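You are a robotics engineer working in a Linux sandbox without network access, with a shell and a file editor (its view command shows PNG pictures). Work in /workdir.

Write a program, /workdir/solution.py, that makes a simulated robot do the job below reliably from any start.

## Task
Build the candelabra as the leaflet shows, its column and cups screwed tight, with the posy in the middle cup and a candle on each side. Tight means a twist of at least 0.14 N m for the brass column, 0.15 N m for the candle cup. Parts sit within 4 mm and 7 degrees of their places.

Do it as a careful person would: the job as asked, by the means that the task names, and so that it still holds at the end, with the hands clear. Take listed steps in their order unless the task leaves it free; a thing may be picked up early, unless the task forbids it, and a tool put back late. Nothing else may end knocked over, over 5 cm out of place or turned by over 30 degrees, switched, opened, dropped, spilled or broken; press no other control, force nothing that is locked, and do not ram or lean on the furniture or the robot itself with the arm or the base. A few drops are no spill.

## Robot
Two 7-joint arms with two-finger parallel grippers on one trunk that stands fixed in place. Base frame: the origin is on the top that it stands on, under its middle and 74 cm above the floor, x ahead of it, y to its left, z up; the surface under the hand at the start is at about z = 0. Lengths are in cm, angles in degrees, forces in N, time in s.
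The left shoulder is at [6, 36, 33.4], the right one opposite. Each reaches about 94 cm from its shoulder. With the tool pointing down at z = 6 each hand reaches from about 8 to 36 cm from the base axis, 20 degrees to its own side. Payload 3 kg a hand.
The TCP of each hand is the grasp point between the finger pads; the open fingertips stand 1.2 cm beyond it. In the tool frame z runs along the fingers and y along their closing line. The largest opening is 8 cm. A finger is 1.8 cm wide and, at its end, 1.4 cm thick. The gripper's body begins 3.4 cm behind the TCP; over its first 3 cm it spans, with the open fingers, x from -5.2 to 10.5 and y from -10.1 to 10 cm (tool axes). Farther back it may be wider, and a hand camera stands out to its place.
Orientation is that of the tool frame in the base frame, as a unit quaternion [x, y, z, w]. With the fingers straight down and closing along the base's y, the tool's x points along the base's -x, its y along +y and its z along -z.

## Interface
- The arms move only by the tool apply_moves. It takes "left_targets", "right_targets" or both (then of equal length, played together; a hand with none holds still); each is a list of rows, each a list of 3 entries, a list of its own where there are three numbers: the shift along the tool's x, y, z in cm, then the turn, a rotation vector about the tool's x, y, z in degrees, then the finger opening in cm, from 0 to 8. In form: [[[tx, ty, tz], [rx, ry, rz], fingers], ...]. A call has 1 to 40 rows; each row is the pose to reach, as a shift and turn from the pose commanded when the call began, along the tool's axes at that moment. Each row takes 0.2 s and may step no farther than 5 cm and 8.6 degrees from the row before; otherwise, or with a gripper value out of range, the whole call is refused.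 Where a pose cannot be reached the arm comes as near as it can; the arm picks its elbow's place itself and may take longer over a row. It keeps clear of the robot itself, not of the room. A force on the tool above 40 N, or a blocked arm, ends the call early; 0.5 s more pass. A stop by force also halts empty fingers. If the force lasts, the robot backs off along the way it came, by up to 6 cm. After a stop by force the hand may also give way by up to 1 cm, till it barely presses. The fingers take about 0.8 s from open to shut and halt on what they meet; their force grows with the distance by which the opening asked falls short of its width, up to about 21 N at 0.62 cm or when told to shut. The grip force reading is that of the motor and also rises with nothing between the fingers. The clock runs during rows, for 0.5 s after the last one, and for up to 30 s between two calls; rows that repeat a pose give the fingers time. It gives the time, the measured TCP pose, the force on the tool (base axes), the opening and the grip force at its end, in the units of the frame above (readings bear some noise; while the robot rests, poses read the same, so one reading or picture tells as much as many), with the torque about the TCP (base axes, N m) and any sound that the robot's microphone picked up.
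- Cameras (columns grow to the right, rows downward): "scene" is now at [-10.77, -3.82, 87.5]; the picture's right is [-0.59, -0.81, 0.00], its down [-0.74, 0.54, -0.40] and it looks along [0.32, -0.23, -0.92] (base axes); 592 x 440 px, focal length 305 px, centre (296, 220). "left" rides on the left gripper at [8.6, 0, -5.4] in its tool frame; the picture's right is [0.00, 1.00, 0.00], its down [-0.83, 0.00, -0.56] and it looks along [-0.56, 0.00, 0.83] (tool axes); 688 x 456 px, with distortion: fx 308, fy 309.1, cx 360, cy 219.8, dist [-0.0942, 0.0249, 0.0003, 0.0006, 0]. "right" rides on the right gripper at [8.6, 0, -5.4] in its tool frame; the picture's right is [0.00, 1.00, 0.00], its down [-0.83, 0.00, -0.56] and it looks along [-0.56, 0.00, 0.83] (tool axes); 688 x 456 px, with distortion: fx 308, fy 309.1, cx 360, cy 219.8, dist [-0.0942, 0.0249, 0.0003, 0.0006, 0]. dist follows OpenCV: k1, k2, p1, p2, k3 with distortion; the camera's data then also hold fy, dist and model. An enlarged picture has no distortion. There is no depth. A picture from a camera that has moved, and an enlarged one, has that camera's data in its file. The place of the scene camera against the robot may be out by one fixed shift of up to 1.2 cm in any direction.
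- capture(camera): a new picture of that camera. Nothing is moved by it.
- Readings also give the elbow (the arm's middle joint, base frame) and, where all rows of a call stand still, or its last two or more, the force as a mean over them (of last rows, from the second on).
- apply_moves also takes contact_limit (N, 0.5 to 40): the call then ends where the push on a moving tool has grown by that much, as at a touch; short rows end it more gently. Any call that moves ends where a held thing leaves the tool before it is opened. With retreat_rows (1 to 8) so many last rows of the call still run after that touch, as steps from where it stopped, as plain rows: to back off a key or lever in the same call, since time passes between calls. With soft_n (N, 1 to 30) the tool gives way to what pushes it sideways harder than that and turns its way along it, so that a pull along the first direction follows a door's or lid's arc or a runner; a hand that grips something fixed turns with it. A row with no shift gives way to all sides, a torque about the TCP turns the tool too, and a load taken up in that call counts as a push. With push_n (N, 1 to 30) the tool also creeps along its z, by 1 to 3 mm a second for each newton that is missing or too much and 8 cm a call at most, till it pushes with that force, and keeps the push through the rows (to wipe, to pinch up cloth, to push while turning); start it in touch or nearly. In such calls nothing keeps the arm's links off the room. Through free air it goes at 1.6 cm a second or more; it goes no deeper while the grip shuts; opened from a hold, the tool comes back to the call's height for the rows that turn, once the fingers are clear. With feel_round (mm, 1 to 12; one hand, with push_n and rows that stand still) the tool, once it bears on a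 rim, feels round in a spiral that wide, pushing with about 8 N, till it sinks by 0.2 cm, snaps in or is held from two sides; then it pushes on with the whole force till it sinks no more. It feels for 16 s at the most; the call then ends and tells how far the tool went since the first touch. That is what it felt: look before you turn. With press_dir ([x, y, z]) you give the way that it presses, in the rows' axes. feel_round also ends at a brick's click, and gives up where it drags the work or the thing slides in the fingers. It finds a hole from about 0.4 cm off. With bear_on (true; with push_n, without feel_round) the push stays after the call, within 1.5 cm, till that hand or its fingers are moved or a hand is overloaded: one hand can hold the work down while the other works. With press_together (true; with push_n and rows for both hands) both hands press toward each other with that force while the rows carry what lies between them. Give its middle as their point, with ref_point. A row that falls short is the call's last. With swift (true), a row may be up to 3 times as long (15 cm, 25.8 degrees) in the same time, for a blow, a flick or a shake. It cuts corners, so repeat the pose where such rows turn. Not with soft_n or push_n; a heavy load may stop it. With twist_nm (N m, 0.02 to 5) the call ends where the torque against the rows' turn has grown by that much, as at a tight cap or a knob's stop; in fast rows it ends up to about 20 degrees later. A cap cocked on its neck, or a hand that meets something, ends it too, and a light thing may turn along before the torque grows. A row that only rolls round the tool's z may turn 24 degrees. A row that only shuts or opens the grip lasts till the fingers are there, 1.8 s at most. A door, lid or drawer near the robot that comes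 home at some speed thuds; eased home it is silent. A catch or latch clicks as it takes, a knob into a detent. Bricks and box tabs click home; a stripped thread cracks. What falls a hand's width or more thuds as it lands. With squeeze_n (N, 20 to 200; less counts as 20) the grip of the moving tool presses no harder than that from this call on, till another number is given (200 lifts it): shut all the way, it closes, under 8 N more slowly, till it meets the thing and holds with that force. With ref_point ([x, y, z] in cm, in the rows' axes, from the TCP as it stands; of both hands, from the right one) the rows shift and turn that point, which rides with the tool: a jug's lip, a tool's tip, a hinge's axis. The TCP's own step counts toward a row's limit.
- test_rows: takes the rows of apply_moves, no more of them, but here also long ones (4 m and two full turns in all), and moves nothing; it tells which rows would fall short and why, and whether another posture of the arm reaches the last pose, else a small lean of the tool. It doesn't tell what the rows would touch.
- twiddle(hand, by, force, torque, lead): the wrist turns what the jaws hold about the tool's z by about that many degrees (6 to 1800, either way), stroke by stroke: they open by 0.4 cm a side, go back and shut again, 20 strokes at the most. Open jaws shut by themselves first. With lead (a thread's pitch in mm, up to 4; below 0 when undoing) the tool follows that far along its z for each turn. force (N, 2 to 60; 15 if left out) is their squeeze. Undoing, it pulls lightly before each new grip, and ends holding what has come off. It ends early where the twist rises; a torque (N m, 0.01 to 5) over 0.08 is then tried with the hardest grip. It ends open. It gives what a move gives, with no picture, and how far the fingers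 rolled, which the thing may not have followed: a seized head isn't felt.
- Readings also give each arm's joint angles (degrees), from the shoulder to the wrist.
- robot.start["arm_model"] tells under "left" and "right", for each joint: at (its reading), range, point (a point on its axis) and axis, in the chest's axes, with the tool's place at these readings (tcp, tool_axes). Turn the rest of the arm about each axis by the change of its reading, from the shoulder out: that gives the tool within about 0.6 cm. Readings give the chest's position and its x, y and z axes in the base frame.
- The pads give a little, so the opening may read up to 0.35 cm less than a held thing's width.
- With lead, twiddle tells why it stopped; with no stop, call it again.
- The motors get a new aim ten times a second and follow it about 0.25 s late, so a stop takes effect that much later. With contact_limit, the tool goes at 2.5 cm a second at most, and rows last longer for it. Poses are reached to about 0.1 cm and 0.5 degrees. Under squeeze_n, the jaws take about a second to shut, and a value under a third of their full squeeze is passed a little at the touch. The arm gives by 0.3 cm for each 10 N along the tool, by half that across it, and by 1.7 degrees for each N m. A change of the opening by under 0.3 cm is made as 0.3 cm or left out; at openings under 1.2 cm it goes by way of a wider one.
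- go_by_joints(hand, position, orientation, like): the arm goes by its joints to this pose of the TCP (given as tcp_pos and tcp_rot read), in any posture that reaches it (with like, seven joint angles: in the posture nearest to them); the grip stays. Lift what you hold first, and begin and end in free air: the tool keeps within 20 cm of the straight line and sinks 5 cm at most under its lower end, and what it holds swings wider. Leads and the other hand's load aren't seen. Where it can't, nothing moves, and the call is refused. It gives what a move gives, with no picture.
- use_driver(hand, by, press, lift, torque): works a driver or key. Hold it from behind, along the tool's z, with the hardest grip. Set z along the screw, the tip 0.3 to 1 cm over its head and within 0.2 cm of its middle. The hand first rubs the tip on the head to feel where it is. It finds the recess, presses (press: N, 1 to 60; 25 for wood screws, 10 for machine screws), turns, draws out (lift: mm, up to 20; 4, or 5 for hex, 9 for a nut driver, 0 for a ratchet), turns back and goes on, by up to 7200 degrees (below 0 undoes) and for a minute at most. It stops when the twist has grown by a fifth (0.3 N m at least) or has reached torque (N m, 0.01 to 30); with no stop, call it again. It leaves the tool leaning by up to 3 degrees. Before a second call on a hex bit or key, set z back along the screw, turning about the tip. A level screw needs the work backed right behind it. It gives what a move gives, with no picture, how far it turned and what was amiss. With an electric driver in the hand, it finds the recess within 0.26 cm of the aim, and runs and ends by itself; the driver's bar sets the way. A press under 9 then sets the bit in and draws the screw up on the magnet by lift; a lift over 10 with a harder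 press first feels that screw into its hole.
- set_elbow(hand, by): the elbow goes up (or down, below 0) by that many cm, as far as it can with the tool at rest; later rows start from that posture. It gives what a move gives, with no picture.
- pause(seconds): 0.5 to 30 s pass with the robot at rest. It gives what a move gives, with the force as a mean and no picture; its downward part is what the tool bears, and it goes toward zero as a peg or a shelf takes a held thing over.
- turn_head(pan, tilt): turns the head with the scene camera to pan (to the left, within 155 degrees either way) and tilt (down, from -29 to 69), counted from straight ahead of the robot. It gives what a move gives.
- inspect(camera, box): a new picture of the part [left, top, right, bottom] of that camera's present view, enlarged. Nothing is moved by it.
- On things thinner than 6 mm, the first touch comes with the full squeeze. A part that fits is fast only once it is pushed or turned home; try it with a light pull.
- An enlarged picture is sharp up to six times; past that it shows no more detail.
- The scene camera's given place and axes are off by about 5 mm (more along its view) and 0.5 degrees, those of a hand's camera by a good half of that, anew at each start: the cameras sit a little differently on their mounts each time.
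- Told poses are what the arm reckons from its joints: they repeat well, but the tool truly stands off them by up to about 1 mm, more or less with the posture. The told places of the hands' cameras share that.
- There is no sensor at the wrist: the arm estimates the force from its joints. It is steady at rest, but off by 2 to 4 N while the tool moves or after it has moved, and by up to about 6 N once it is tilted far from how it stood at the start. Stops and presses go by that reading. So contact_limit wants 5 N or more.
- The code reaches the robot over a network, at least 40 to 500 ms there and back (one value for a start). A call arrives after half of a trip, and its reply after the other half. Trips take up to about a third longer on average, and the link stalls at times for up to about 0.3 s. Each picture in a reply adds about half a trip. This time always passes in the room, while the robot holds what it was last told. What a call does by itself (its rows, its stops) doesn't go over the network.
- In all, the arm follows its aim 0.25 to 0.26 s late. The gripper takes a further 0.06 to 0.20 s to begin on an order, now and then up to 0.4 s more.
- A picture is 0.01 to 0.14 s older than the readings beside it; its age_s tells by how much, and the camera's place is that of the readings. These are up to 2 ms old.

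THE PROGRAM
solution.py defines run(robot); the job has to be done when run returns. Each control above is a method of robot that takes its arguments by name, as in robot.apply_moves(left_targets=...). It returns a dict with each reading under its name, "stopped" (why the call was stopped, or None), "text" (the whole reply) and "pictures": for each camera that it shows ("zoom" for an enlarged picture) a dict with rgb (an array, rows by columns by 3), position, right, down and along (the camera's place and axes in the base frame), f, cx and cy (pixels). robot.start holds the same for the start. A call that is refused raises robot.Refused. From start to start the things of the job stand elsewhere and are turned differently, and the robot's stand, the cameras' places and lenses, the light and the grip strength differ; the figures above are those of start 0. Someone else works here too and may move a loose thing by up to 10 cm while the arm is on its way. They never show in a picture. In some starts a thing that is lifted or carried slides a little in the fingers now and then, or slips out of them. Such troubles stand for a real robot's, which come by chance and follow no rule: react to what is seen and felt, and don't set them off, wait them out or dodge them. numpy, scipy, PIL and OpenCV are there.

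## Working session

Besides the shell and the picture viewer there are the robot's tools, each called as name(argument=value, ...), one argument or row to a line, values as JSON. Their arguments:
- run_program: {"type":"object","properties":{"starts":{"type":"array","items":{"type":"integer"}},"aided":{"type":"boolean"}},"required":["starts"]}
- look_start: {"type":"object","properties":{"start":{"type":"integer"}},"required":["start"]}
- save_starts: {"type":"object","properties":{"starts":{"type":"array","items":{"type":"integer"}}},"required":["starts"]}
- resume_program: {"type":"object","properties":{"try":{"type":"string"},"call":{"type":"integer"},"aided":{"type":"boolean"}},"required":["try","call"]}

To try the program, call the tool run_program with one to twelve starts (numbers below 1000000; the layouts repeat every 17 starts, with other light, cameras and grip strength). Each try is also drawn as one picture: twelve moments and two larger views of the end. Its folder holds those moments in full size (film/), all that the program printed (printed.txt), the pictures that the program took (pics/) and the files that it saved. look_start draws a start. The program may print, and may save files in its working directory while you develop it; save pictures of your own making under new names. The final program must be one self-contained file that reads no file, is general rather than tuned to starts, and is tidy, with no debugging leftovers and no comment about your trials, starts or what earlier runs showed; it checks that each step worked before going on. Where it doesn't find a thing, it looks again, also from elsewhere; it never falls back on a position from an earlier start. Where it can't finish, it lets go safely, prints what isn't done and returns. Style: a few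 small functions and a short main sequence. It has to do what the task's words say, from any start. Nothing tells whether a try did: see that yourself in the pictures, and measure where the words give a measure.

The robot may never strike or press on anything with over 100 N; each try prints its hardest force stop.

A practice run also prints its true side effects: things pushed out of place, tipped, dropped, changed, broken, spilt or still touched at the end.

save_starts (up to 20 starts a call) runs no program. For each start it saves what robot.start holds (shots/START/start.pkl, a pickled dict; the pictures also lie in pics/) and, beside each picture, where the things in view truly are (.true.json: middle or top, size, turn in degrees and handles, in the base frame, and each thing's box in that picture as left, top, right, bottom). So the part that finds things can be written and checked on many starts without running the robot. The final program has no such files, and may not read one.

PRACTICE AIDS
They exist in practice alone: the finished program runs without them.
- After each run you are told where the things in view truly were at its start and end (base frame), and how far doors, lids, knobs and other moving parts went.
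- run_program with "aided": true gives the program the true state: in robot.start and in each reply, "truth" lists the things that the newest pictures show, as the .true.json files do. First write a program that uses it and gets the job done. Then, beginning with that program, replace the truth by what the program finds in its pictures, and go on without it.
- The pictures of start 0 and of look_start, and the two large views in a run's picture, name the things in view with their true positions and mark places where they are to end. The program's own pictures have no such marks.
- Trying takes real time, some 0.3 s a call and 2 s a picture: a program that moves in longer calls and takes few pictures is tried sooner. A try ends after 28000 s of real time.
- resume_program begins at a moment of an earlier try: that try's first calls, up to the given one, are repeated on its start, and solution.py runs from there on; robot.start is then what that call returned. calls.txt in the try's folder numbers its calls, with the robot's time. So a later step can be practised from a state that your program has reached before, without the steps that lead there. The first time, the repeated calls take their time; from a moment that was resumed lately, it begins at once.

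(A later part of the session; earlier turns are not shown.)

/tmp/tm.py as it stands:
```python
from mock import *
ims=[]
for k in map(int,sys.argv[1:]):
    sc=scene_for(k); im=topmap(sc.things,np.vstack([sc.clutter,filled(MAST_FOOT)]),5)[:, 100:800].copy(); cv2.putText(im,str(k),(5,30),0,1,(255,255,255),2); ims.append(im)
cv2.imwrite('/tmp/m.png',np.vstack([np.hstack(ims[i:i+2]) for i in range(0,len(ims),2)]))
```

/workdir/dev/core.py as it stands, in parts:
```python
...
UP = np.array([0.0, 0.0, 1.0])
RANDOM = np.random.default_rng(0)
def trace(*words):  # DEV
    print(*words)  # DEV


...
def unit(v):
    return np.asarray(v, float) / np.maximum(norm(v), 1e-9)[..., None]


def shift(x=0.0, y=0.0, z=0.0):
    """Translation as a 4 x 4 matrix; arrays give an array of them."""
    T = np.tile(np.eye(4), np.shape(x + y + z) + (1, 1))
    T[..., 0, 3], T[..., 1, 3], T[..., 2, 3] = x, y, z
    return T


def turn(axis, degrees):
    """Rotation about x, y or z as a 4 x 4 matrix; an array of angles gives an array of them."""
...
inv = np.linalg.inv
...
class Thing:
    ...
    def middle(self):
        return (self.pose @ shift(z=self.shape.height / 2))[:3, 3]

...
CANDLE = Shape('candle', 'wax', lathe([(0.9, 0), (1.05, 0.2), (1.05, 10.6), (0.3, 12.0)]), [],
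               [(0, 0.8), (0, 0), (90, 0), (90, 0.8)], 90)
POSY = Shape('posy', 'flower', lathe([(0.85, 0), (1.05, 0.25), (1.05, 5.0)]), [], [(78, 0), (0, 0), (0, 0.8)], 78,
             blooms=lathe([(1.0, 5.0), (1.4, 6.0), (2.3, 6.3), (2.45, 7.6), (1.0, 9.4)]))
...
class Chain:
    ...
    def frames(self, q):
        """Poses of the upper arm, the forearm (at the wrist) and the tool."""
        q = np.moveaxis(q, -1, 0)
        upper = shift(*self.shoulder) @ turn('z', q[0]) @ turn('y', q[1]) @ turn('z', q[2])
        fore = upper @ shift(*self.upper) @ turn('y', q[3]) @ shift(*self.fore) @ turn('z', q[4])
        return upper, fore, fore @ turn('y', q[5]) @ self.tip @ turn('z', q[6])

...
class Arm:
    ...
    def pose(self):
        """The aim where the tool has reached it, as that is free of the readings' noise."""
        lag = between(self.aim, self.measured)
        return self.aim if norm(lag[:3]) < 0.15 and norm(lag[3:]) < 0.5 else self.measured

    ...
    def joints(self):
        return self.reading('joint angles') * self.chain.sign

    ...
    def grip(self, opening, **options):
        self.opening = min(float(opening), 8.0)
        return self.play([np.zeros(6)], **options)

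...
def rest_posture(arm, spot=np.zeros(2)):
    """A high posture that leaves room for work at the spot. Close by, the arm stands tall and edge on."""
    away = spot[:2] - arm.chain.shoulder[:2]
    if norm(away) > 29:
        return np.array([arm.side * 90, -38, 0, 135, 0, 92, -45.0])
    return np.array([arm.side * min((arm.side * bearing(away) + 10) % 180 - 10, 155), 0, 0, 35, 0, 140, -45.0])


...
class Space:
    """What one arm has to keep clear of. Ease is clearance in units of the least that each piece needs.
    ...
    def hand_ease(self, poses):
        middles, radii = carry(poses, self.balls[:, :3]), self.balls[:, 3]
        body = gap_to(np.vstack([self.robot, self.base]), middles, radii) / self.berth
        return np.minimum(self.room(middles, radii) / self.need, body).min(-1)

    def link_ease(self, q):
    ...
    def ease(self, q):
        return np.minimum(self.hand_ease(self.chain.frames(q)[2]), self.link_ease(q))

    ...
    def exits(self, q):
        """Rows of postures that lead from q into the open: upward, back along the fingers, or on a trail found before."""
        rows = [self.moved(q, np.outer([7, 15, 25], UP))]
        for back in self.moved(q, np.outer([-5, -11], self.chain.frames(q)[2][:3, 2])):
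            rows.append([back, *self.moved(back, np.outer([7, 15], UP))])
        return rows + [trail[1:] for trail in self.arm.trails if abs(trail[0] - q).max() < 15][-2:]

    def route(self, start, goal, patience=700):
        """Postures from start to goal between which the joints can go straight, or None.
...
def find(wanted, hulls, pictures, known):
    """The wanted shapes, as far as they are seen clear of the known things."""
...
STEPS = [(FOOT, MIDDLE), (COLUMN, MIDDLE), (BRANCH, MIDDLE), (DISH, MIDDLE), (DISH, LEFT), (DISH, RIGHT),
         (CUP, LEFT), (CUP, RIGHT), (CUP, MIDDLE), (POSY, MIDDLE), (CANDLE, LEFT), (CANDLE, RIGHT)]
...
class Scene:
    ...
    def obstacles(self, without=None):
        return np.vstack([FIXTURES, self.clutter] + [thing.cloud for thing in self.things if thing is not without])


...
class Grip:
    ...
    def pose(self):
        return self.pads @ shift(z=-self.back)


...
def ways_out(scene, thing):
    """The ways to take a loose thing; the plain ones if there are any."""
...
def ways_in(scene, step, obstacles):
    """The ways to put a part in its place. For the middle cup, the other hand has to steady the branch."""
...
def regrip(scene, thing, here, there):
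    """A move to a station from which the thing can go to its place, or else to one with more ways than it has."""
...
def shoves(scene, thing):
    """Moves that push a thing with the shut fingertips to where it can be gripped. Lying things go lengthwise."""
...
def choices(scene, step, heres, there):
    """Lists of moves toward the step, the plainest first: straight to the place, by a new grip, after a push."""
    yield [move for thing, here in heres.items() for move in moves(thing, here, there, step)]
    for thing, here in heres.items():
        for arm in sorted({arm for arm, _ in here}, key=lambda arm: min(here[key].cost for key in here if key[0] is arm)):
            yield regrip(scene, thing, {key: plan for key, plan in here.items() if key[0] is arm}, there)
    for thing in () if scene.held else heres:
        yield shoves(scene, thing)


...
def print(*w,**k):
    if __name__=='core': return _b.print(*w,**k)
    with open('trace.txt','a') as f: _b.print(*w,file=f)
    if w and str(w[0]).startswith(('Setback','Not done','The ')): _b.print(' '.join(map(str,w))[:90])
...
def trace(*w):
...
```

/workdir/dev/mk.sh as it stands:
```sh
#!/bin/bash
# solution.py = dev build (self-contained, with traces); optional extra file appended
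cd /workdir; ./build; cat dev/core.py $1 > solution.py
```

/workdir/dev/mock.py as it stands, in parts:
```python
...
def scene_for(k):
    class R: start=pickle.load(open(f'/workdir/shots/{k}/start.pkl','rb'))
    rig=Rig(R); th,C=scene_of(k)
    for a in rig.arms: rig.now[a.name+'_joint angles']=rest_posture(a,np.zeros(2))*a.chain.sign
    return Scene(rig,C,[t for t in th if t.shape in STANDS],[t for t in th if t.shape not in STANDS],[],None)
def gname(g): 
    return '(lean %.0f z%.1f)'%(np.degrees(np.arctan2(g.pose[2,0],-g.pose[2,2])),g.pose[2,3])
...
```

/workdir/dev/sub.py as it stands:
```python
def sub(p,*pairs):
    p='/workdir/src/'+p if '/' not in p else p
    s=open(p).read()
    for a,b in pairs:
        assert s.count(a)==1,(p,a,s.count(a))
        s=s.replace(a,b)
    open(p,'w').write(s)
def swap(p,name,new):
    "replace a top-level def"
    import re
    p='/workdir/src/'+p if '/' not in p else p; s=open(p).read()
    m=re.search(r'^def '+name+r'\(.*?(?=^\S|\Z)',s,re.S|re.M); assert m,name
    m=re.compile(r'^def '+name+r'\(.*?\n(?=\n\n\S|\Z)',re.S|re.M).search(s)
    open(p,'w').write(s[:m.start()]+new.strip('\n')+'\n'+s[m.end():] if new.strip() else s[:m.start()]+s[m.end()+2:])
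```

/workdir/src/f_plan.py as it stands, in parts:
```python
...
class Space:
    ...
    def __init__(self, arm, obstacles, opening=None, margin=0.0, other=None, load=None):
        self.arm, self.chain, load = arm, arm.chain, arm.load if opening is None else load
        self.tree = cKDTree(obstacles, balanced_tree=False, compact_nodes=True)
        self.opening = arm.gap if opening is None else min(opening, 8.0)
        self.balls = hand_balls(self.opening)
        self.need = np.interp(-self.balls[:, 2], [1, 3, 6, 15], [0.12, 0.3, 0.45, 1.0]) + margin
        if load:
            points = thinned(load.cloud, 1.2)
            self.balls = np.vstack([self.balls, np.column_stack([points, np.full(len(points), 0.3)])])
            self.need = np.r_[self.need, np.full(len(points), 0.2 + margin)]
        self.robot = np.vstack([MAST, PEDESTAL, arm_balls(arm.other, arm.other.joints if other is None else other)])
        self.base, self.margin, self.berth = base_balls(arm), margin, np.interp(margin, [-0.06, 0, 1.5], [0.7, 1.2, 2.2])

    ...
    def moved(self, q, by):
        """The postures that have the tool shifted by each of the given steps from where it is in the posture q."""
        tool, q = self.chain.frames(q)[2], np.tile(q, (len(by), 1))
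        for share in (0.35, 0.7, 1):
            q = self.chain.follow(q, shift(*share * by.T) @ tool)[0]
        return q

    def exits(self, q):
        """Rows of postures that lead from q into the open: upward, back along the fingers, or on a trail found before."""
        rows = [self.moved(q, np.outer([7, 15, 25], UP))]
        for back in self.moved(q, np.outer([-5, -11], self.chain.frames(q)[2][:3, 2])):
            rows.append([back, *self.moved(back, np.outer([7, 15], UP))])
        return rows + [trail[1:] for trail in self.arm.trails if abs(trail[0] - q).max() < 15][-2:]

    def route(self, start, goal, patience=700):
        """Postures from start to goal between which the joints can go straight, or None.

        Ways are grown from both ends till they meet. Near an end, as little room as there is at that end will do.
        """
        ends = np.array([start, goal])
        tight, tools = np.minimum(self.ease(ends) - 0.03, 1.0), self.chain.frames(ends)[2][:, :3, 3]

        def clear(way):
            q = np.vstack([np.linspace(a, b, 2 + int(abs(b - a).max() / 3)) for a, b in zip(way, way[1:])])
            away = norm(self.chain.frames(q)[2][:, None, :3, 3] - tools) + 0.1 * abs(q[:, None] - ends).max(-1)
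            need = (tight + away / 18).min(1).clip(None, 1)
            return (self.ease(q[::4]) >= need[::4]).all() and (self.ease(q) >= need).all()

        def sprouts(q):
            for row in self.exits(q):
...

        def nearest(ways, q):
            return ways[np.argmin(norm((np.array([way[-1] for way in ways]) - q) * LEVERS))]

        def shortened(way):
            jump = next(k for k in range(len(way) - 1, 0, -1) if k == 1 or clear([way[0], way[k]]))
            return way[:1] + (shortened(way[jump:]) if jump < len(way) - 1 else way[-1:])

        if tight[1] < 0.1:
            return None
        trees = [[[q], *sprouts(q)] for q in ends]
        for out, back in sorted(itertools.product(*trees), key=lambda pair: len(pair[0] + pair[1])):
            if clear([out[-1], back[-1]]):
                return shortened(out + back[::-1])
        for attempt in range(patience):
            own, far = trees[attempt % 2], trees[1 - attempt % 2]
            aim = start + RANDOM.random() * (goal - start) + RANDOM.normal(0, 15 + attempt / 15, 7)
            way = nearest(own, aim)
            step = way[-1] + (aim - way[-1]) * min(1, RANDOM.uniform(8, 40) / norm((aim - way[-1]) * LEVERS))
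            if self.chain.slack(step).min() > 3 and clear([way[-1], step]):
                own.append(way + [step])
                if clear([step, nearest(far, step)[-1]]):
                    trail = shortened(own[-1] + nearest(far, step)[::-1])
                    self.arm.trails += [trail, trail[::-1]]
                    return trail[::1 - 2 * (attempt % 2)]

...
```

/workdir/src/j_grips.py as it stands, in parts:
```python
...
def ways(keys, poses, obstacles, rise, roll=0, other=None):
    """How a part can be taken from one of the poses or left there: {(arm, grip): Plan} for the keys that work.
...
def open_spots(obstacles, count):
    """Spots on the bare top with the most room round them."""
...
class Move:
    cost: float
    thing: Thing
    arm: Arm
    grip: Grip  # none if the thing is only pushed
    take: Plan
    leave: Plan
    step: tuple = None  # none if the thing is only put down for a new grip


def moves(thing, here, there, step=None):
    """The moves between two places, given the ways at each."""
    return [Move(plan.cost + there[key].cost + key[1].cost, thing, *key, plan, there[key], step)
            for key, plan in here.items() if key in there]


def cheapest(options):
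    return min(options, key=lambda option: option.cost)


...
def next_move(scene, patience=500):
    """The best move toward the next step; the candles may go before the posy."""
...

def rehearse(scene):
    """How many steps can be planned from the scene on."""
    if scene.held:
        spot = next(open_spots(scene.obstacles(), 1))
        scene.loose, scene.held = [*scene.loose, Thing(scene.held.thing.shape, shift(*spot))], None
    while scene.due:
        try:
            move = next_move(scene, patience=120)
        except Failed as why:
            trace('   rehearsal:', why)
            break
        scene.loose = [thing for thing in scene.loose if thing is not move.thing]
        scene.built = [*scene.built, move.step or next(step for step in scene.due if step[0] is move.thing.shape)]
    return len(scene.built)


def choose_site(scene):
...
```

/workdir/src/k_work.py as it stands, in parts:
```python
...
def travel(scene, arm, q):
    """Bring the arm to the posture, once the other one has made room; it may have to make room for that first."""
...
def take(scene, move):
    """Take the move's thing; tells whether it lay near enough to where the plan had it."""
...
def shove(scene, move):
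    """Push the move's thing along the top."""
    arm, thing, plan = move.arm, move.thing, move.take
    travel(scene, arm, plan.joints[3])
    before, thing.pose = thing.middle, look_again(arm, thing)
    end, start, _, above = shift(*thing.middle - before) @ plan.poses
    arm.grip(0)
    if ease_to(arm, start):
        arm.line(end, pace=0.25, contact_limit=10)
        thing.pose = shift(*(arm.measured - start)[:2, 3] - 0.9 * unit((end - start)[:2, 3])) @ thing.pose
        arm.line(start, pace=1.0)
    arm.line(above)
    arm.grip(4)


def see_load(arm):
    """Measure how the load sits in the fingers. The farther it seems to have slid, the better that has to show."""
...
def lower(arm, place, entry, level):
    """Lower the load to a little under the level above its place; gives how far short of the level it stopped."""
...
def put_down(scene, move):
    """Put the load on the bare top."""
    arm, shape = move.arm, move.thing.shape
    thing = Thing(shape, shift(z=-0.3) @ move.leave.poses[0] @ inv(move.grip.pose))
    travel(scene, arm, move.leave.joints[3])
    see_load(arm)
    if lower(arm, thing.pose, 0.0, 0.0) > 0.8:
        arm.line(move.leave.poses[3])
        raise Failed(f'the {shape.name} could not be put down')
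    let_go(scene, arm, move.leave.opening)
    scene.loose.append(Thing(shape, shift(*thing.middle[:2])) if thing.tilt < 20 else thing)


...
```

```bash
cd /workdir; ./py /tmp/tm.py 7; cat > /tmp/s7c.py <<'E'
from mock import *
import core
sc=scene_for(7); sc.site=shift(24.2,.3)@turn('z',135); sc.built=STEPS[:9]; sc.loose=[t for t in sc.loose if t.shape in(POSY,CANDLE)]
th=[t for t in sc.loose if t.shape is POSY][0]; print(th.middle,th.pose[:3,2])
for (arm,g),plan in ways_out(sc,th).items():
    home, other = rest_posture(arm), rest_posture(arm.other, th.middle)
    load = Thing(th.shape, inv(g.pose))
    for sp,q in ((Space(arm, sc.obstacles(), plan.opening, 0.1, other),plan.joints[2]),(Space(arm, sc.obstacles(th), g.width, 0.1, other, load), plan.joints[3])):
        t=time.time(); r=sp.route(q,home,500); print(arm.name,gname(g),q.round(),sp.ease(q[None]).round(2),r and len(r),round(time.time()-t,1))
        for way in [[q,*r] for r in sp.exits(q)]:
            Q = np.vstack([np.linspace(a_, b, 4)[1:] for a_, b in zip(way, way[1:])]); T=arm.chain.frames(Q)[2]
            if not r: print('     ',sp.hand_ease(T).round(1),sp.link_ease(Q).round(1))
E
./py /tmp/s7c.py
```

```text
[  5.85 -13.09   4.7 ] [0. 0. 1.]
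left (lean 54 z3.7) [  33.  -49. -138.  108.   10.   69.   45.] [0.75] None 2.6
      [0.9 1.3 2.  2.1 1.5 1.3 0.7 0.8 1.3] [2.4 1.9 1.5 1.1 0.7 0.4 0.3 0.3 0.5]
      [0.7 0.7 1.  2.3 3.  2.5 1.7 1.  0.4] [3.1 3.4 3.8 3.4 3.  2.5 2.1 1.8 1.4]
      [0.5 1.4 3.2 4.1 3.2 2.4 1.4 0.7 0.5] [3.5 4.3 5.1 4.7 4.3 3.9 3.5 3.1 2.8]
left (lean 54 z3.7) [  34.  -50. -138.  114.   11.   61.   45.] [-0.32] None 6.8
      [0.2 1.1 1.4 2.1 2.6 2.4 2.  2.5 2.6] [ 1.   0.6  0.2 -0.1 -0.4 -0.5 -0.3  0.  -0. ]
      [1.  0.8 0.8 0.9 1.3 2.  2.1 1.5 1.3] [1.7 2.  2.4 2.  1.6 1.2 0.8 0.5 0.2]
      [0.7 0.8 1.4 2.5 3.  2.3 1.5 0.8 0.3] [2.1 2.9 3.7 3.3 2.9 2.4 2.  1.7 1.4]
left (lean 55 z4.1) [  32.  -50. -138.  108.   10.   70.   45.] [0.78] None 2.6
      [1.  1.4 2.1 2.1 1.5 1.3 0.7 0.8 1.3] [2.7 2.3 1.8 1.4 1.1 0.8 0.6 0.6 0.7]
      [0.7 0.7 1.  2.4 3.1 2.6 1.7 1.  0.5] [3.4 3.8 4.2 3.8 3.4 2.9 2.5 2.2 1.8]
      [0.6 1.4 3.2 4.3 3.4 2.7 1.6 0.9 0.7] [3.9 4.7 5.4 5.1 4.7 4.3 4.  3.6 3.2]
left (lean 55 z4.1) [  34.  -51. -137.  114.   11.   63.   45.] [-0.26] None 7.1
      [1.  1.1 1.5 2.2 2.6 2.4 2.  2.4 2.5] [ 1.3  0.9  0.4  0.1 -0.1 -0.3 -0.1  0.2  0.2]
      [1.  0.9 0.9 0.9 1.4 2.1 2.1 1.5 1.4] [2.  2.4 2.7 2.4 1.9 1.5 1.1 0.8 0.5]
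      [0.7 0.8 1.4 2.6 3.1 2.4 1.6 0.8 0.4] [2.4 3.3 4.1 3.7 3.3 2.8 2.4 2.1 1.7]
right (lean 54 z3.7) [143.   5.  -8. 170. -63.  55.  -6.] [0.83] 3 0.3
right (lean 54 z3.7) [140.  13. -17. 169. -79.  49.   1.] [-0.3] 4 2.7
right (lean 56 z4.2) [134.   6.   2. 169. -62.  58.  -5.] [0.8] 4 0.2
right (lean 56 z4.2) [130.  13.  -6. 169. -78.  54.   2.] [-0.38] 4 0.7
```

View /tmp/m.png

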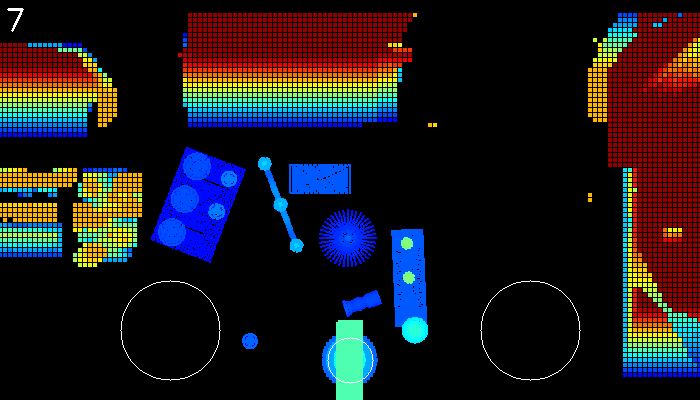

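```bash
cd /workdir; cat > /tmp/e.py <<'E'
from sub import *
sub('j_grips.py',("""    for thing in () if scene.held else heres:
        yield shoves(scene, thing)
""","""    for thing, here in heres.items():
        yield [] if here else shoves(scene, thing)
"""))
E
./py /tmp/e.py; ./build; cat > /tmp/s7c.py <<'E'
from mock import *
import core
sc=scene_for(7); sc.site=shift(24.2,.3)@turn('z',135); sc.built=STEPS[:9]+STEPS[10:]; sc.loose=[t for t in sc.loose if t.shape in(POSY,)]
th=[t for t in sc.loose if t.shape is POSY][0]; print(th.middle,th.pose[:3,2])
t=time.time(); W=ways_out(sc,th); print(time.time()-t)
for (arm,g),plan in W.items():
    home, other = rest_posture(arm), rest_posture(arm.other, th.middle)
    load = Thing(th.shape, inv(g.pose))
    for sp,q in ((Space(arm, sc.obstacles(), plan.opening, 0.1, other),plan.joints[2]),(Space(arm, sc.obstacles(th), g.width, 0.1, other, load), plan.joints[3])):
        if arm.name=='left': continue
        out=[]
        for k in range(4): arm.trails=[]; t=time.time(); r=sp.route(q,home,500); out.append((r and len(r),round(time.time()-t,1)))
        print(arm.name,gname(g),q.round(),sp.ease(q[None]).round(2),out)
        for way in [[q,*r] for r in sp.exits(q)]:
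            Q = np.vstack([np.linspace(a_, b, 4)[1:] for a_, b in zip(way, way[1:])]); T=arm.chain.frames(Q)[2]
            print('     ',sp.hand_ease(T).round(1),sp.link_ease(Q).round(1))
t=time.time(); there=ways_in(sc,(POSY,0.),sc.obstacles(th)); print([(k[0].name,gname(k[1])) for k in there],time.time()-t)
t=time.time(); R=regrip(sc,th,{k:p for k,p in W.items() if k[0].name=='right'},there); print(len(R),time.time()-t)
E
./py /tmp/s7c.py
```

```text
[  5.85 -13.09   4.7 ] [0. 0. 1.]
1.7962281703948975
right (lean 54 z3.7) [143.   5.  -8. 170. -63.  55.  -6.] [0.83] [(3, 0.5), (3, 0.5), (3, 0.4), (3, 0.4)]
      [1.8 2.3 2.7 3.9 4.  3.6 3.7 3.7 3.9] [3.5 3.3 2.8 3.1 2.8 1.9 1.5 1.1 1.1]
      [0.9 0.9 1.1 2.6 3.3 3.9 4.5 4.4 4.4] [3.8 4.2 4.4 4.2 4.1 4.  3.3 2.7 2.3]
      [1.2 2.  3.3 4.9 6.3 6.1 6.3 6.3 6.3] [4.6 5.2 6.  6.1 6.1 6.2 6.3 6.3 6.3]
right (lean 54 z3.7) [140.  13. -17. 169. -79.  49.   1.] [-0.3] [(4, 3.1), (4, 3.3), (5, 7.0), (None, 8.2)]
      [1.3 1.  1.3 0.8 0.5 0.4 0.9 1.7 2.8] [ 1.9  1.2  0.4  0.6  0.8  1.   1.4 -0.1 -1.4]
      [1.2 1.1 0.9 1.9 2.6 3.  3.6 3.4 3.4] [2.3 2.5 2.8 3.3 2.9 2.5 2.7 2.7 1.8]
      [1.5 1.4 1.5 2.8 3.6 4.  4.4 4.4 4.5] [3.  4.1 4.2 4.1 4.  4.  3.3 2.7 2.3]
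right (lean 56 z4.2) [134.   6.   2. 169. -62.  58.  -5.] [0.8] [(3, 0.4), (3, 0.4), (3, 0.4), (3, 0.4)]
      [1.7 2.2 2.4 3.6 3.8 3.4 3.9 3.7 3.9] [3.7 3.9 3.3 3.4 2.6 1.7 1.7 1.5 1.7]
      [0.9 0.9 1.  2.6 3.4 4.1 4.6 4.5 4.5] [3.6 3.8 4.  3.7 3.5 3.3 3.  2.7 2.5]
      [1.2 2.  3.3 4.9 6.3 6.3 6.3 6.3 6.3] [4.1 5.  5.9 6.  6.  6.1 6.3 6.3 6.3]
right (lean 56 z4.2) [130.  13.  -6. 169. -78.  54.   2.] [-0.38] [(4, 6.6), (None, 8.9), (None, 9.0), (5, 6.4)]
      [1.3 0.9 1.5 1.  0.7 0.7 1.1 1.8 2.9] [ 2.5  1.7  0.7  0.9  1.1  1.3  1.2 -0.2 -1.3]
      [1.2 1.1 1.  1.8 2.4 2.7 3.8 3.6 3.6] [2.6 2.9 3.2 3.6 3.5 2.8 3.  2.5 1.6]
      [1.6 1.5 1.4 2.9 3.7 4.2 4.6 4.6 4.6] [3.3 3.8 3.8 3.7 3.5 3.4 3.  2.8 2.6]
      [1.  1.2 0.8 0.8 0.9 1.3 2.1 5.2 2.7 6.3 6.2 6.3] [3.5 4.4 4.4 4.  3.4 2.9 3.8 4.7 5.  6.3 6.3 6.3]
[('left', '(lean -62 z4.1)'), ('left', '(lean -85 z3.9)'), ('left', '(lean 85 z3.9)'), ('left', '(lean -75 z4.0)'), ('left', '(lean 62 z4.1)'), ('left', '(lean -95 z3.9)'), ('left', '(lean 75 z4.0)'), ('left', '(lean 95 z3.9)'), ('right', '(lean 62 z4.1)'), ('right', '(lean -62 z4.1)'), ('right', '(lean -85 z3.9)'), ('right', '(lean 85 z3.9)'), ('right', '(lean -95 z3.9)'), ('right', '(lean 95 z3.9)'), ('right', '(lean -75 z4.0)'), ('right', '(lean 75 z4.0)')] 0.49814748764038086
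3 1.7242193222045898
```

```bash
cd /workdir; cat > /tmp/e.py <<'E'
from sub import *
sub('f_plan.py',
("np.column_stack([points, np.full(len(points), 0.3)])])","np.insert(points, 3, 0, axis=1)])"),
("np.full(len(points), 0.2 + margin)]","np.full(len(points), 0.5 + margin)]"),
("        tight, tools = np.minimum(self.ease(ends) - 0.03, 1.0), self.chain.frames(ends)[2][:, :3, 3]\n",
 "        tight, tools = self.ease(ends) - 0.1 / (0.25 + self.margin), self.chain.frames(ends)[2][:, :3, 3]\n"),
("        if tight[1] < 0.1:\n","        if self.ease(ends)[1] < 0.13:\n"))
E
./py /tmp/e.py; ./build; ./py /tmp/s7c.py | grep -v '^   ' | cut -c1-200; timeout 420 dev/two "16" "7 -v"
```

```text
[  5.85 -13.09   4.7 ] [0. 0. 1.]
1.5505800247192383
right (lean 54 z3.7) [143.   5.  -8. 170. -63.  55.  -6.] [0.83] [(3, 0.4), (3, 0.4), (3, 0.4), (3, 0.4)]
right (lean 54 z3.7) [140.  13. -17. 169. -79.  49.   1.] [0.35] [(4, 2.6), (4, 2.8), (5, 6.2), (None, 7.9)]
right (lean 56 z4.2) [134.   6.   2. 169. -62.  58.  -5.] [0.8] [(3, 0.4), (3, 0.4), (3, 0.4), (3, 0.4)]
right (lean 56 z4.2) [130.  13.  -6. 169. -78.  54.   2.] [0.31] [(4, 6.4), (None, 8.6), (None, 8.5), (7, 8.3)]
[('left', '(lean -62 z4.1)'), ('left', '(lean -85 z3.9)'), ('left', '(lean 85 z3.9)'), ('left', '(lean -75 z4.0)'), ('left', '(lean 62 z4.1)'), ('left', '(lean -95 z3.9)'), ('left', '(lean 75 z4.0)'),
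3 1.7717595100402832
```

```bash
cd /workdir; cat /tmp/d1.txt /tmp/d2.txt | cut -c1-400; pgrep -af dry.py
```

```text
16 site [34. -4.] 150 (204s): fooR0 colL75* colR0 braR-50 disL0 disR0 disR-16*! disR0 cupR0 cupR0 cupR0 posL-85 canR-42 canR-42 | t 740 swings 191 cpu 308
       route m0.1 None 1s;  route m0.1 None 2s; column route m1.5 None 3s; dish route m0.1 None 1s
```

```bash
cd /workdir; pkill -f dry.py; cat > /tmp/s7d.py <<'E'
from mock import *
import core,cProfile,pstats
sc=scene_for(7); sc.site=shift(24.2,.3)@turn('z',135); sc.built=STEPS[:9]+STEPS[10:]; sc.loose=[t for t in sc.loose if t.shape in(POSY,)]
th=sc.loose[0]; W=ways_out(sc,th)
(arm,g),plan=[x for x in W.items() if x[0][0].name=='right'][1]
home, other = rest_posture(arm), rest_posture(arm.other, th.middle)
sp=Space(arm, sc.obstacles(th), g.width, 0.1, other, Thing(th.shape, inv(g.pose))); q=plan.joints[3]
for r in sp.exits(q):
    way=[q,*r]; Q = np.vstack([np.linspace(a_, b, 12) for a_, b in zip(way[:2], way[1:2])]); print(sp.ease(Q).round(2))
    print([x.round().tolist() for x in r]); Q=np.linspace(r[-1],home,14); print('  home',sp.hand_ease(arm.chain.frames(Q)[2]).round(1),sp.link_ease(Q).round(1))
E
./py /tmp/s7d.py
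```

```text
[0.31 0.37 0.19 1.01 1.22 1.   0.94 0.94 0.94 1.05 0.95 0.69]
[[163.0, -10.0, -39.0, 174.0, -71.0, 66.0, -13.0], [164.0, -38.0, -37.0, 174.0, -66.0, 91.0, -26.0], [163.0, -60.0, -25.0, 173.0, -59.0, 111.0, -40.0]]
  home [2.9 5.6 4.1 6.3 6.3 6.3 6.3 6.3 6.3 6.3 6.3 6.3 6.3 6.3] [-1.3 -0.4  0.7  2.1  3.6  5.3  6.3  6.3  6.3  6.3  6.3  6.3  6.3  6.3]
[0.31 0.81 1.18 1.2  1.21 1.17 1.13 1.09 1.05 1.01 0.98 0.95]
[[134.0, 5.0, 1.0, 170.0, -64.0, 58.0, -5.0], [160.0, -17.0, -24.0, 174.0, -58.0, 72.0, -17.0], [162.0, -39.0, -22.0, 174.0, -53.0, 92.0, -28.0]]
  home [3.6 2.1 0.5 4.6 6.3 6.3 6.3 6.3 6.3 6.3 6.3 6.3 6.3 6.3] [1.6 2.7 3.6 4.8 6.1 6.3 6.3 6.3 6.3 6.3 6.3 6.3 6.3 6.3]
[0.31 1.32 1.49 1.53 1.55 1.52 1.54 1.5  1.42 1.38 1.38 1.44]
[[140.0, -2.0, 7.0, 169.0, -48.0, 64.0, -12.0], [144.0, -20.0, 6.0, 171.0, -41.0, 75.0, -24.0], [126.0, -40.0, 29.0, 170.0, -27.0, 82.0, -46.0]]
  home [4.6 1.7 1.2 0.4 6.3 6.3 6.3 6.3 6.3 6.3 6.3 6.3 6.3 6.3] [2.6 4.1 5.6 6.1 6.1 6.3 6.3 6.3 6.3 6.3 6.3 6.3 6.3 6.3]
```

```bash
cd /workdir; cat > /tmp/e.py <<'E'
from sub import *
sub('f_plan.py',
("        rows = [self.moved(q, np.outer([7, 15, 25], UP))]\n","        rows = [list(self.moved(q, np.outer([7, 15, 25], UP)))]\n"),
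("        return rows + [trail","        rows = [[*row, np.maximum(row[-1] - (0, 0, 0, 35, 0, 0, 0), self.chain.low + 3)] for row in rows]\n        return rows + [trail"),
("upward, back along the fingers, or on a trail found before.\"\"\"","upward or back along the fingers, and on by opening the\n        elbow; or along a trail that was found before.\"\"\""))
E
./py /tmp/e.py; ./build; ./py /tmp/s7c.py | grep -v '^   ' | cut -c1-200; sed -i 's/print(.     .,\*w) if V/print("     ",*w,round(time.process_time()),flush=True) if V/' dev/dry.py; timeout 400 dev/two "4" "7 -v";  cat /tmp/d1.txt /tmp/d2.txt | cut -c1-400; pkill -f dry.py
```

```text
[  5.85 -13.09   4.7 ] [0. 0. 1.]
1.587372064590454
right (lean 54 z3.7) [143.   5.  -8. 170. -63.  55.  -6.] [0.83] [(3, 0.5), (3, 0.5), (3, 0.5), (3, 0.5)]
right (lean 54 z3.7) [140.  13. -17. 169. -79.  49.   1.] [0.35] [(4, 3.4), (4, 3.5), (None, 7.0), (5, 6.8)]
right (lean 56 z4.2) [134.   6.   2. 169. -62.  58.  -5.] [0.8] [(3, 0.4), (3, 0.4), (3, 0.4), (3, 0.4)]
right (lean 56 z4.2) [130.  13.  -6. 169. -78.  54.   2.] [0.31] [(None, 7.5), (3, 5.3), (None, 7.7), (7, 9.4)]
[('left', '(lean -62 z4.1)'), ('left', '(lean -85 z3.9)'), ('left', '(lean 85 z3.9)'), ('left', '(lean -75 z4.0)'), ('left', '(lean 62 z4.1)'), ('left', '(lean -95 z3.9)'), ('left', '(lean 75 z4.0)'),
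3 1.708526372909546
4 site [14. -9.] 135 (102s): fooL-22 colR-52* colL0 braR105* braL-90* braL-90* braL-90* braL-90* braL-90* braL-90* braL-90* braL-90* braL-90* braL-90* braL-90* braL-90* braL-90* braL-90* braL-90* braL-90* braL-90* braL-90* braL-90* braL-90* braL-90* braL-90* braL-90* braL-90* braL-90* braL-90* | t 634 swings 133 cpu 315
         rehearsal: no way to bring a posy to its place 154
      site [24.2  0.3] 135 stays 2.912864557692366 7 11 154
         rehearsal: no way to bring a posy to its place 259
      site [24.2  0.3] 45 stays 3.021090629473511 7 11 259
         rehearsal: no way to bring a posy to its place 380
      site [24.2  0.3] 165 stays 3.3243873295721036 7 11 380
```

```bash
cd /workdir; cat >> /tmp/s7d.py <<'E'
import sys
def tr(f,e,a):
    if f.f_code.co_name=='clear':
        def loc(f,e,a):
            if e=='return' and N[0]<40:
                N[0]+=1; L=f.f_locals; E=sp.ease(L['q']); k=np.argmin(E-L['need']); print(bool(a),L['way'][0].round()[[0,1,3]],L['way'][-1].round()[[0,1,3]],k,len(E),E[k].round(2),L['need'][k].round(2))
            return loc
        return loc
N=[0]; sys.settrace(tr); sp.route(q,home,1); sys.settrace(None)
E
./py /tmp/s7d.py | tail -40 | head -32
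```

```text
True [130.  13. 169.] [163. -10. 174.] 2 12 0.19 0.18
False [163. -10. 174.] [164. -38. 174.] 8 11 0.6 1.0
True [130.  13. 169.] [134.   5. 170.] 0 6 0.31 0.02
True [134.   5. 170.] [160. -17. 174.] 0 10 0.95 0.38
True [160. -17. 174.] [162. -39. 174.] 8 9 1.64 1.0
False [162. -39. 174.] [162. -39. 138.] 12 13 -1.16 1.0
True [130.  13. 169.] [140.  -2. 169.] 0 11 0.31 0.02
True [140.  -2. 169.] [144. -20. 171.] 0 8 1.44 0.8
True [144. -20. 171.] [126. -40. 170.] 8 9 2.59 1.0
True [126. -40. 170.] [126. -40. 135.] 0 13 2.59 1.0
True [-90. -38. 135.] [-90. -36. 123.] 0 5 6.32 1.0
True [-90. -36. 123.] [-90. -31. 107.] 0 7 6.32 1.0
True [-90. -31. 107.] [-90. -20.  81.] 0 10 6.32 1.0
True [-90. -20.  81.] [-90. -20.  46.] 0 13 6.32 1.0
True [-90. -38. 135.] [-90. -35. 126.] 0 5 6.32 1.0
True [-90. -35. 126.] [-90. -32. 113.] 0 6 6.32 1.0
True [-90. -32. 113.] [-90. -25.  94.] 0 8 6.32 1.0
True [-90. -25.  94.] [-90. -25.  59.] 0 13 6.32 1.0
True [-90. -38. 135.] [-90. -31. 114.] 0 9 6.32 1.0
True [-90. -31. 114.] [-90. -26.  98.] 0 7 6.32 1.0
True [-90. -26.  98.] [-90. -16.  75.] 0 9 6.32 1.0
True [-90. -16.  75.] [-90. -16.  40.] 0 13 6.32 1.0
False [130.  13. 169.] [-90. -38. 135.] 19 75 -4.14 1.0
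False [130.  13. 169.] [-90. -36. 123.] 19 75 -3.97 1.0
False [130.  13. 169.] [-90. -35. 126.] 19 75 -3.94 1.0
False [130.  13. 169.] [-90. -31. 114.] 24 75 -4.35 1.0
False [163. -10. 174.] [-90. -38. 135.] 22 86 -2.22 1.0
False [134.   5. 170.] [-90. -38. 135.] 23 76 -3.33 1.0
False [140.  -2. 169.] [-90. -38. 135.] 15 78 -4.12 0.97
False [130.  13. 169.] [-90. -31. 107.] 24 75 -4.31 1.0
False [130.  13. 169.] [-90. -32. 113.] 24 75 -4.34 1.0
False [130.  13. 169.] [-90. -26.  98.] 20 75 -3.86 1.0
```

```bash
cd /workdir; cat > /tmp/e.py <<'E'
from sub import *
sub('f_plan.py',
("        rows = [list(self.moved(q, np.outer([7, 15, 25], UP)))]\n","        rows = [self.moved(q, np.outer([7, 15, 25], UP))]\n"),
("        rows = [[*row, np.maximum(row[-1] - (0, 0, 0, 35, 0, 0, 0), self.chain.low + 3)] for row in rows]\n",""),
("upward or back along the fingers, and on by opening the\n        elbow; or along a trail that was found before.\"\"\"","upward, back along the fingers, or on a trail found before.\"\"\""),
("self.moved(back, np.outer([7, 15], UP))","self.moved(back, np.outer([7, 15, 23], UP))"),
("            aim = start + RANDOM.random() * (goal - start) + RANDOM.normal(0, 15 + attempt / 15, 7)\n",
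"            a, b = (ways[RANDOM.integers(len(ways))][-1] for ways in trees)\n            aim = a + RANDOM.random() * (b - a) + RANDOM.normal(0, 12 + attempt / 20, 7)\n"))
swap('j_grips.py','rehearse','''def rehearse(scene):
    """How many steps can be planned from the scene on, with moves that are easy to find."""
    if scene.held:
        spot = next(open_spots(scene.obstacles(), 1))
        scene.loose, scene.held = [*scene.loose, Thing(scene.held.thing.shape, shift(*spot))], None
    detours = 0
    while scene.due and detours < 4:
        try:
            move = next_move(scene, patience=150)
        except Failed as why:
            trace('   rehearsal:', why)
            break
        scene.loose = [thing for thing in scene.loose if thing is not move.thing] + [move.outcome] * (not move.step)
        scene.built, detours = ([*scene.built, move.step], 0) if move.step else (scene.built, detours + 1)
    return len(scene.built)
''')
sub('j_grips.py',("""    step: tuple = None  # none if the thing is only put down for a new grip
""","""    step: tuple = None  # none if the thing is only put down for a new grip

    @property
    def outcome(self):
        \"\"\"The thing as a push or a putting down leaves it.\"\"\"
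        shape = self.thing.shape
        if not self.grip:
            way = (self.take.poses[0] - self.take.poses[1])[:3, 3]
            return Thing(shape, shift(*way - 0.9 * unit(way)) @ self.thing.pose)
        thing = Thing(shape, shift(z=-0.3) @ self.leave.poses[0] @ inv(self.grip.pose))
        return Thing(shape, shift(*thing.middle[:2])) if thing.tilt < 20 else thing
"""))
sub('k_work.py',
("""    thing = Thing(shape, shift(z=-0.3) @ move.leave.poses[0] @ inv(move.grip.pose))
    travel(scene, arm, move.leave.joints[3])
    see_load(arm)
    if lower(arm, thing.pose, 0.0, 0.0) > 0.8:""","""    travel(scene, arm, move.leave.joints[3])
    see_load(arm)
    if lower(arm, shift(z=-0.3) @ move.leave.poses[0] @ inv(move.grip.pose), 0.0, 0.0) > 0.8:"""),
("    scene.loose.append(Thing(shape, shift(*thing.middle[:2])) if thing.tilt < 20 else thing)\n","    scene.loose.append(move.outcome)\n"),
("""        thing.pose = shift(*(arm.measured - start)[:2, 3] - 0.9 * unit((end - start)[:2, 3])) @ thing.pose
""","""        thing.pose = move.outcome.pose
"""))
E
./py /tmp/e.py; ./build; ./py /tmp/s7c.py | grep -v '^   ' | cut -c1-200; timeout 450 dev/two "4 -v" "7 -v";  pkill -f dry.py && cat /tmp/d1.txt /tmp/d2.txt | cut -c1-400
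```

```text
[  5.85 -13.09   4.7 ] [0. 0. 1.]
1.5038070678710938
right (lean 54 z3.7) [143.   5.  -8. 170. -63.  55.  -6.] [0.83] [(3, 0.4), (3, 0.5), (3, 0.4), (3, 0.5)]
right (lean 54 z3.7) [140.  13. -17. 169. -79.  49.   1.] [0.35] [(3, 1.8), (3, 1.8), (3, 1.8), (3, 1.8)]
right (lean 56 z4.2) [134.   6.   2. 169. -62.  58.  -5.] [0.8] [(3, 0.4), (3, 0.4), (3, 0.4), (3, 0.4)]
right (lean 56 z4.2) [130.  13.  -6. 169. -78.  54.   2.] [0.31] [(4, 3.5), (4, 3.4), (4, 3.5), (4, 4.8)]
[('left', '(lean -62 z4.1)'), ('left', '(lean -85 z3.9)'), ('left', '(lean 85 z3.9)'), ('left', '(lean -75 z4.0)'), ('left', '(lean 62 z4.1)'), ('left', '(lean -95 z3.9)'), ('left', '(lean 75 z4.0)'),
3 1.6011343002319336
      site [14.5 -9. ] 135  6.084083969548588 7 2 63
      site [ 38.5 -25.5] 75  6.204076409221358 7 12 149
4 site [ 38. -26.] 75 (149s): fooL-22 colR-52* colR0 braL95 disL15 disR15 disR0 cupL0 cupR56*! cupL0 cupL-30* cupL0 posR-51*! posL-62 canR-42 canR-42 | t 809 swings 212 cpu 286
      branch route m0.1 None 2s; posy route m1.5 5 12s
      site [24.2  0.3] 135 stays 2.912864557692366 7 12 99
7 site [24.  0.] 135 (98s): colL-90*! colL75* colL0 braR0 disL15 disL25 disR0 cupR0 cupR0 cupR-30* cupL0 posL56*! posL-75 canL-20 canL-20 | t 736 swings 187 cpu 196
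       route m0.1 4 3s; dish route m0.1 None 1s; cup route m0.1 None 3s
```

```bash
cd /workdir; dev/mk.sh; python3 -c "import ast;ast.parse(open('/workdir/solution.py').read())"; pgrep -af python | grep -v -i 'server\|tool' | head -3; cp -r src dev/src_037
```

```text
(no output)
```

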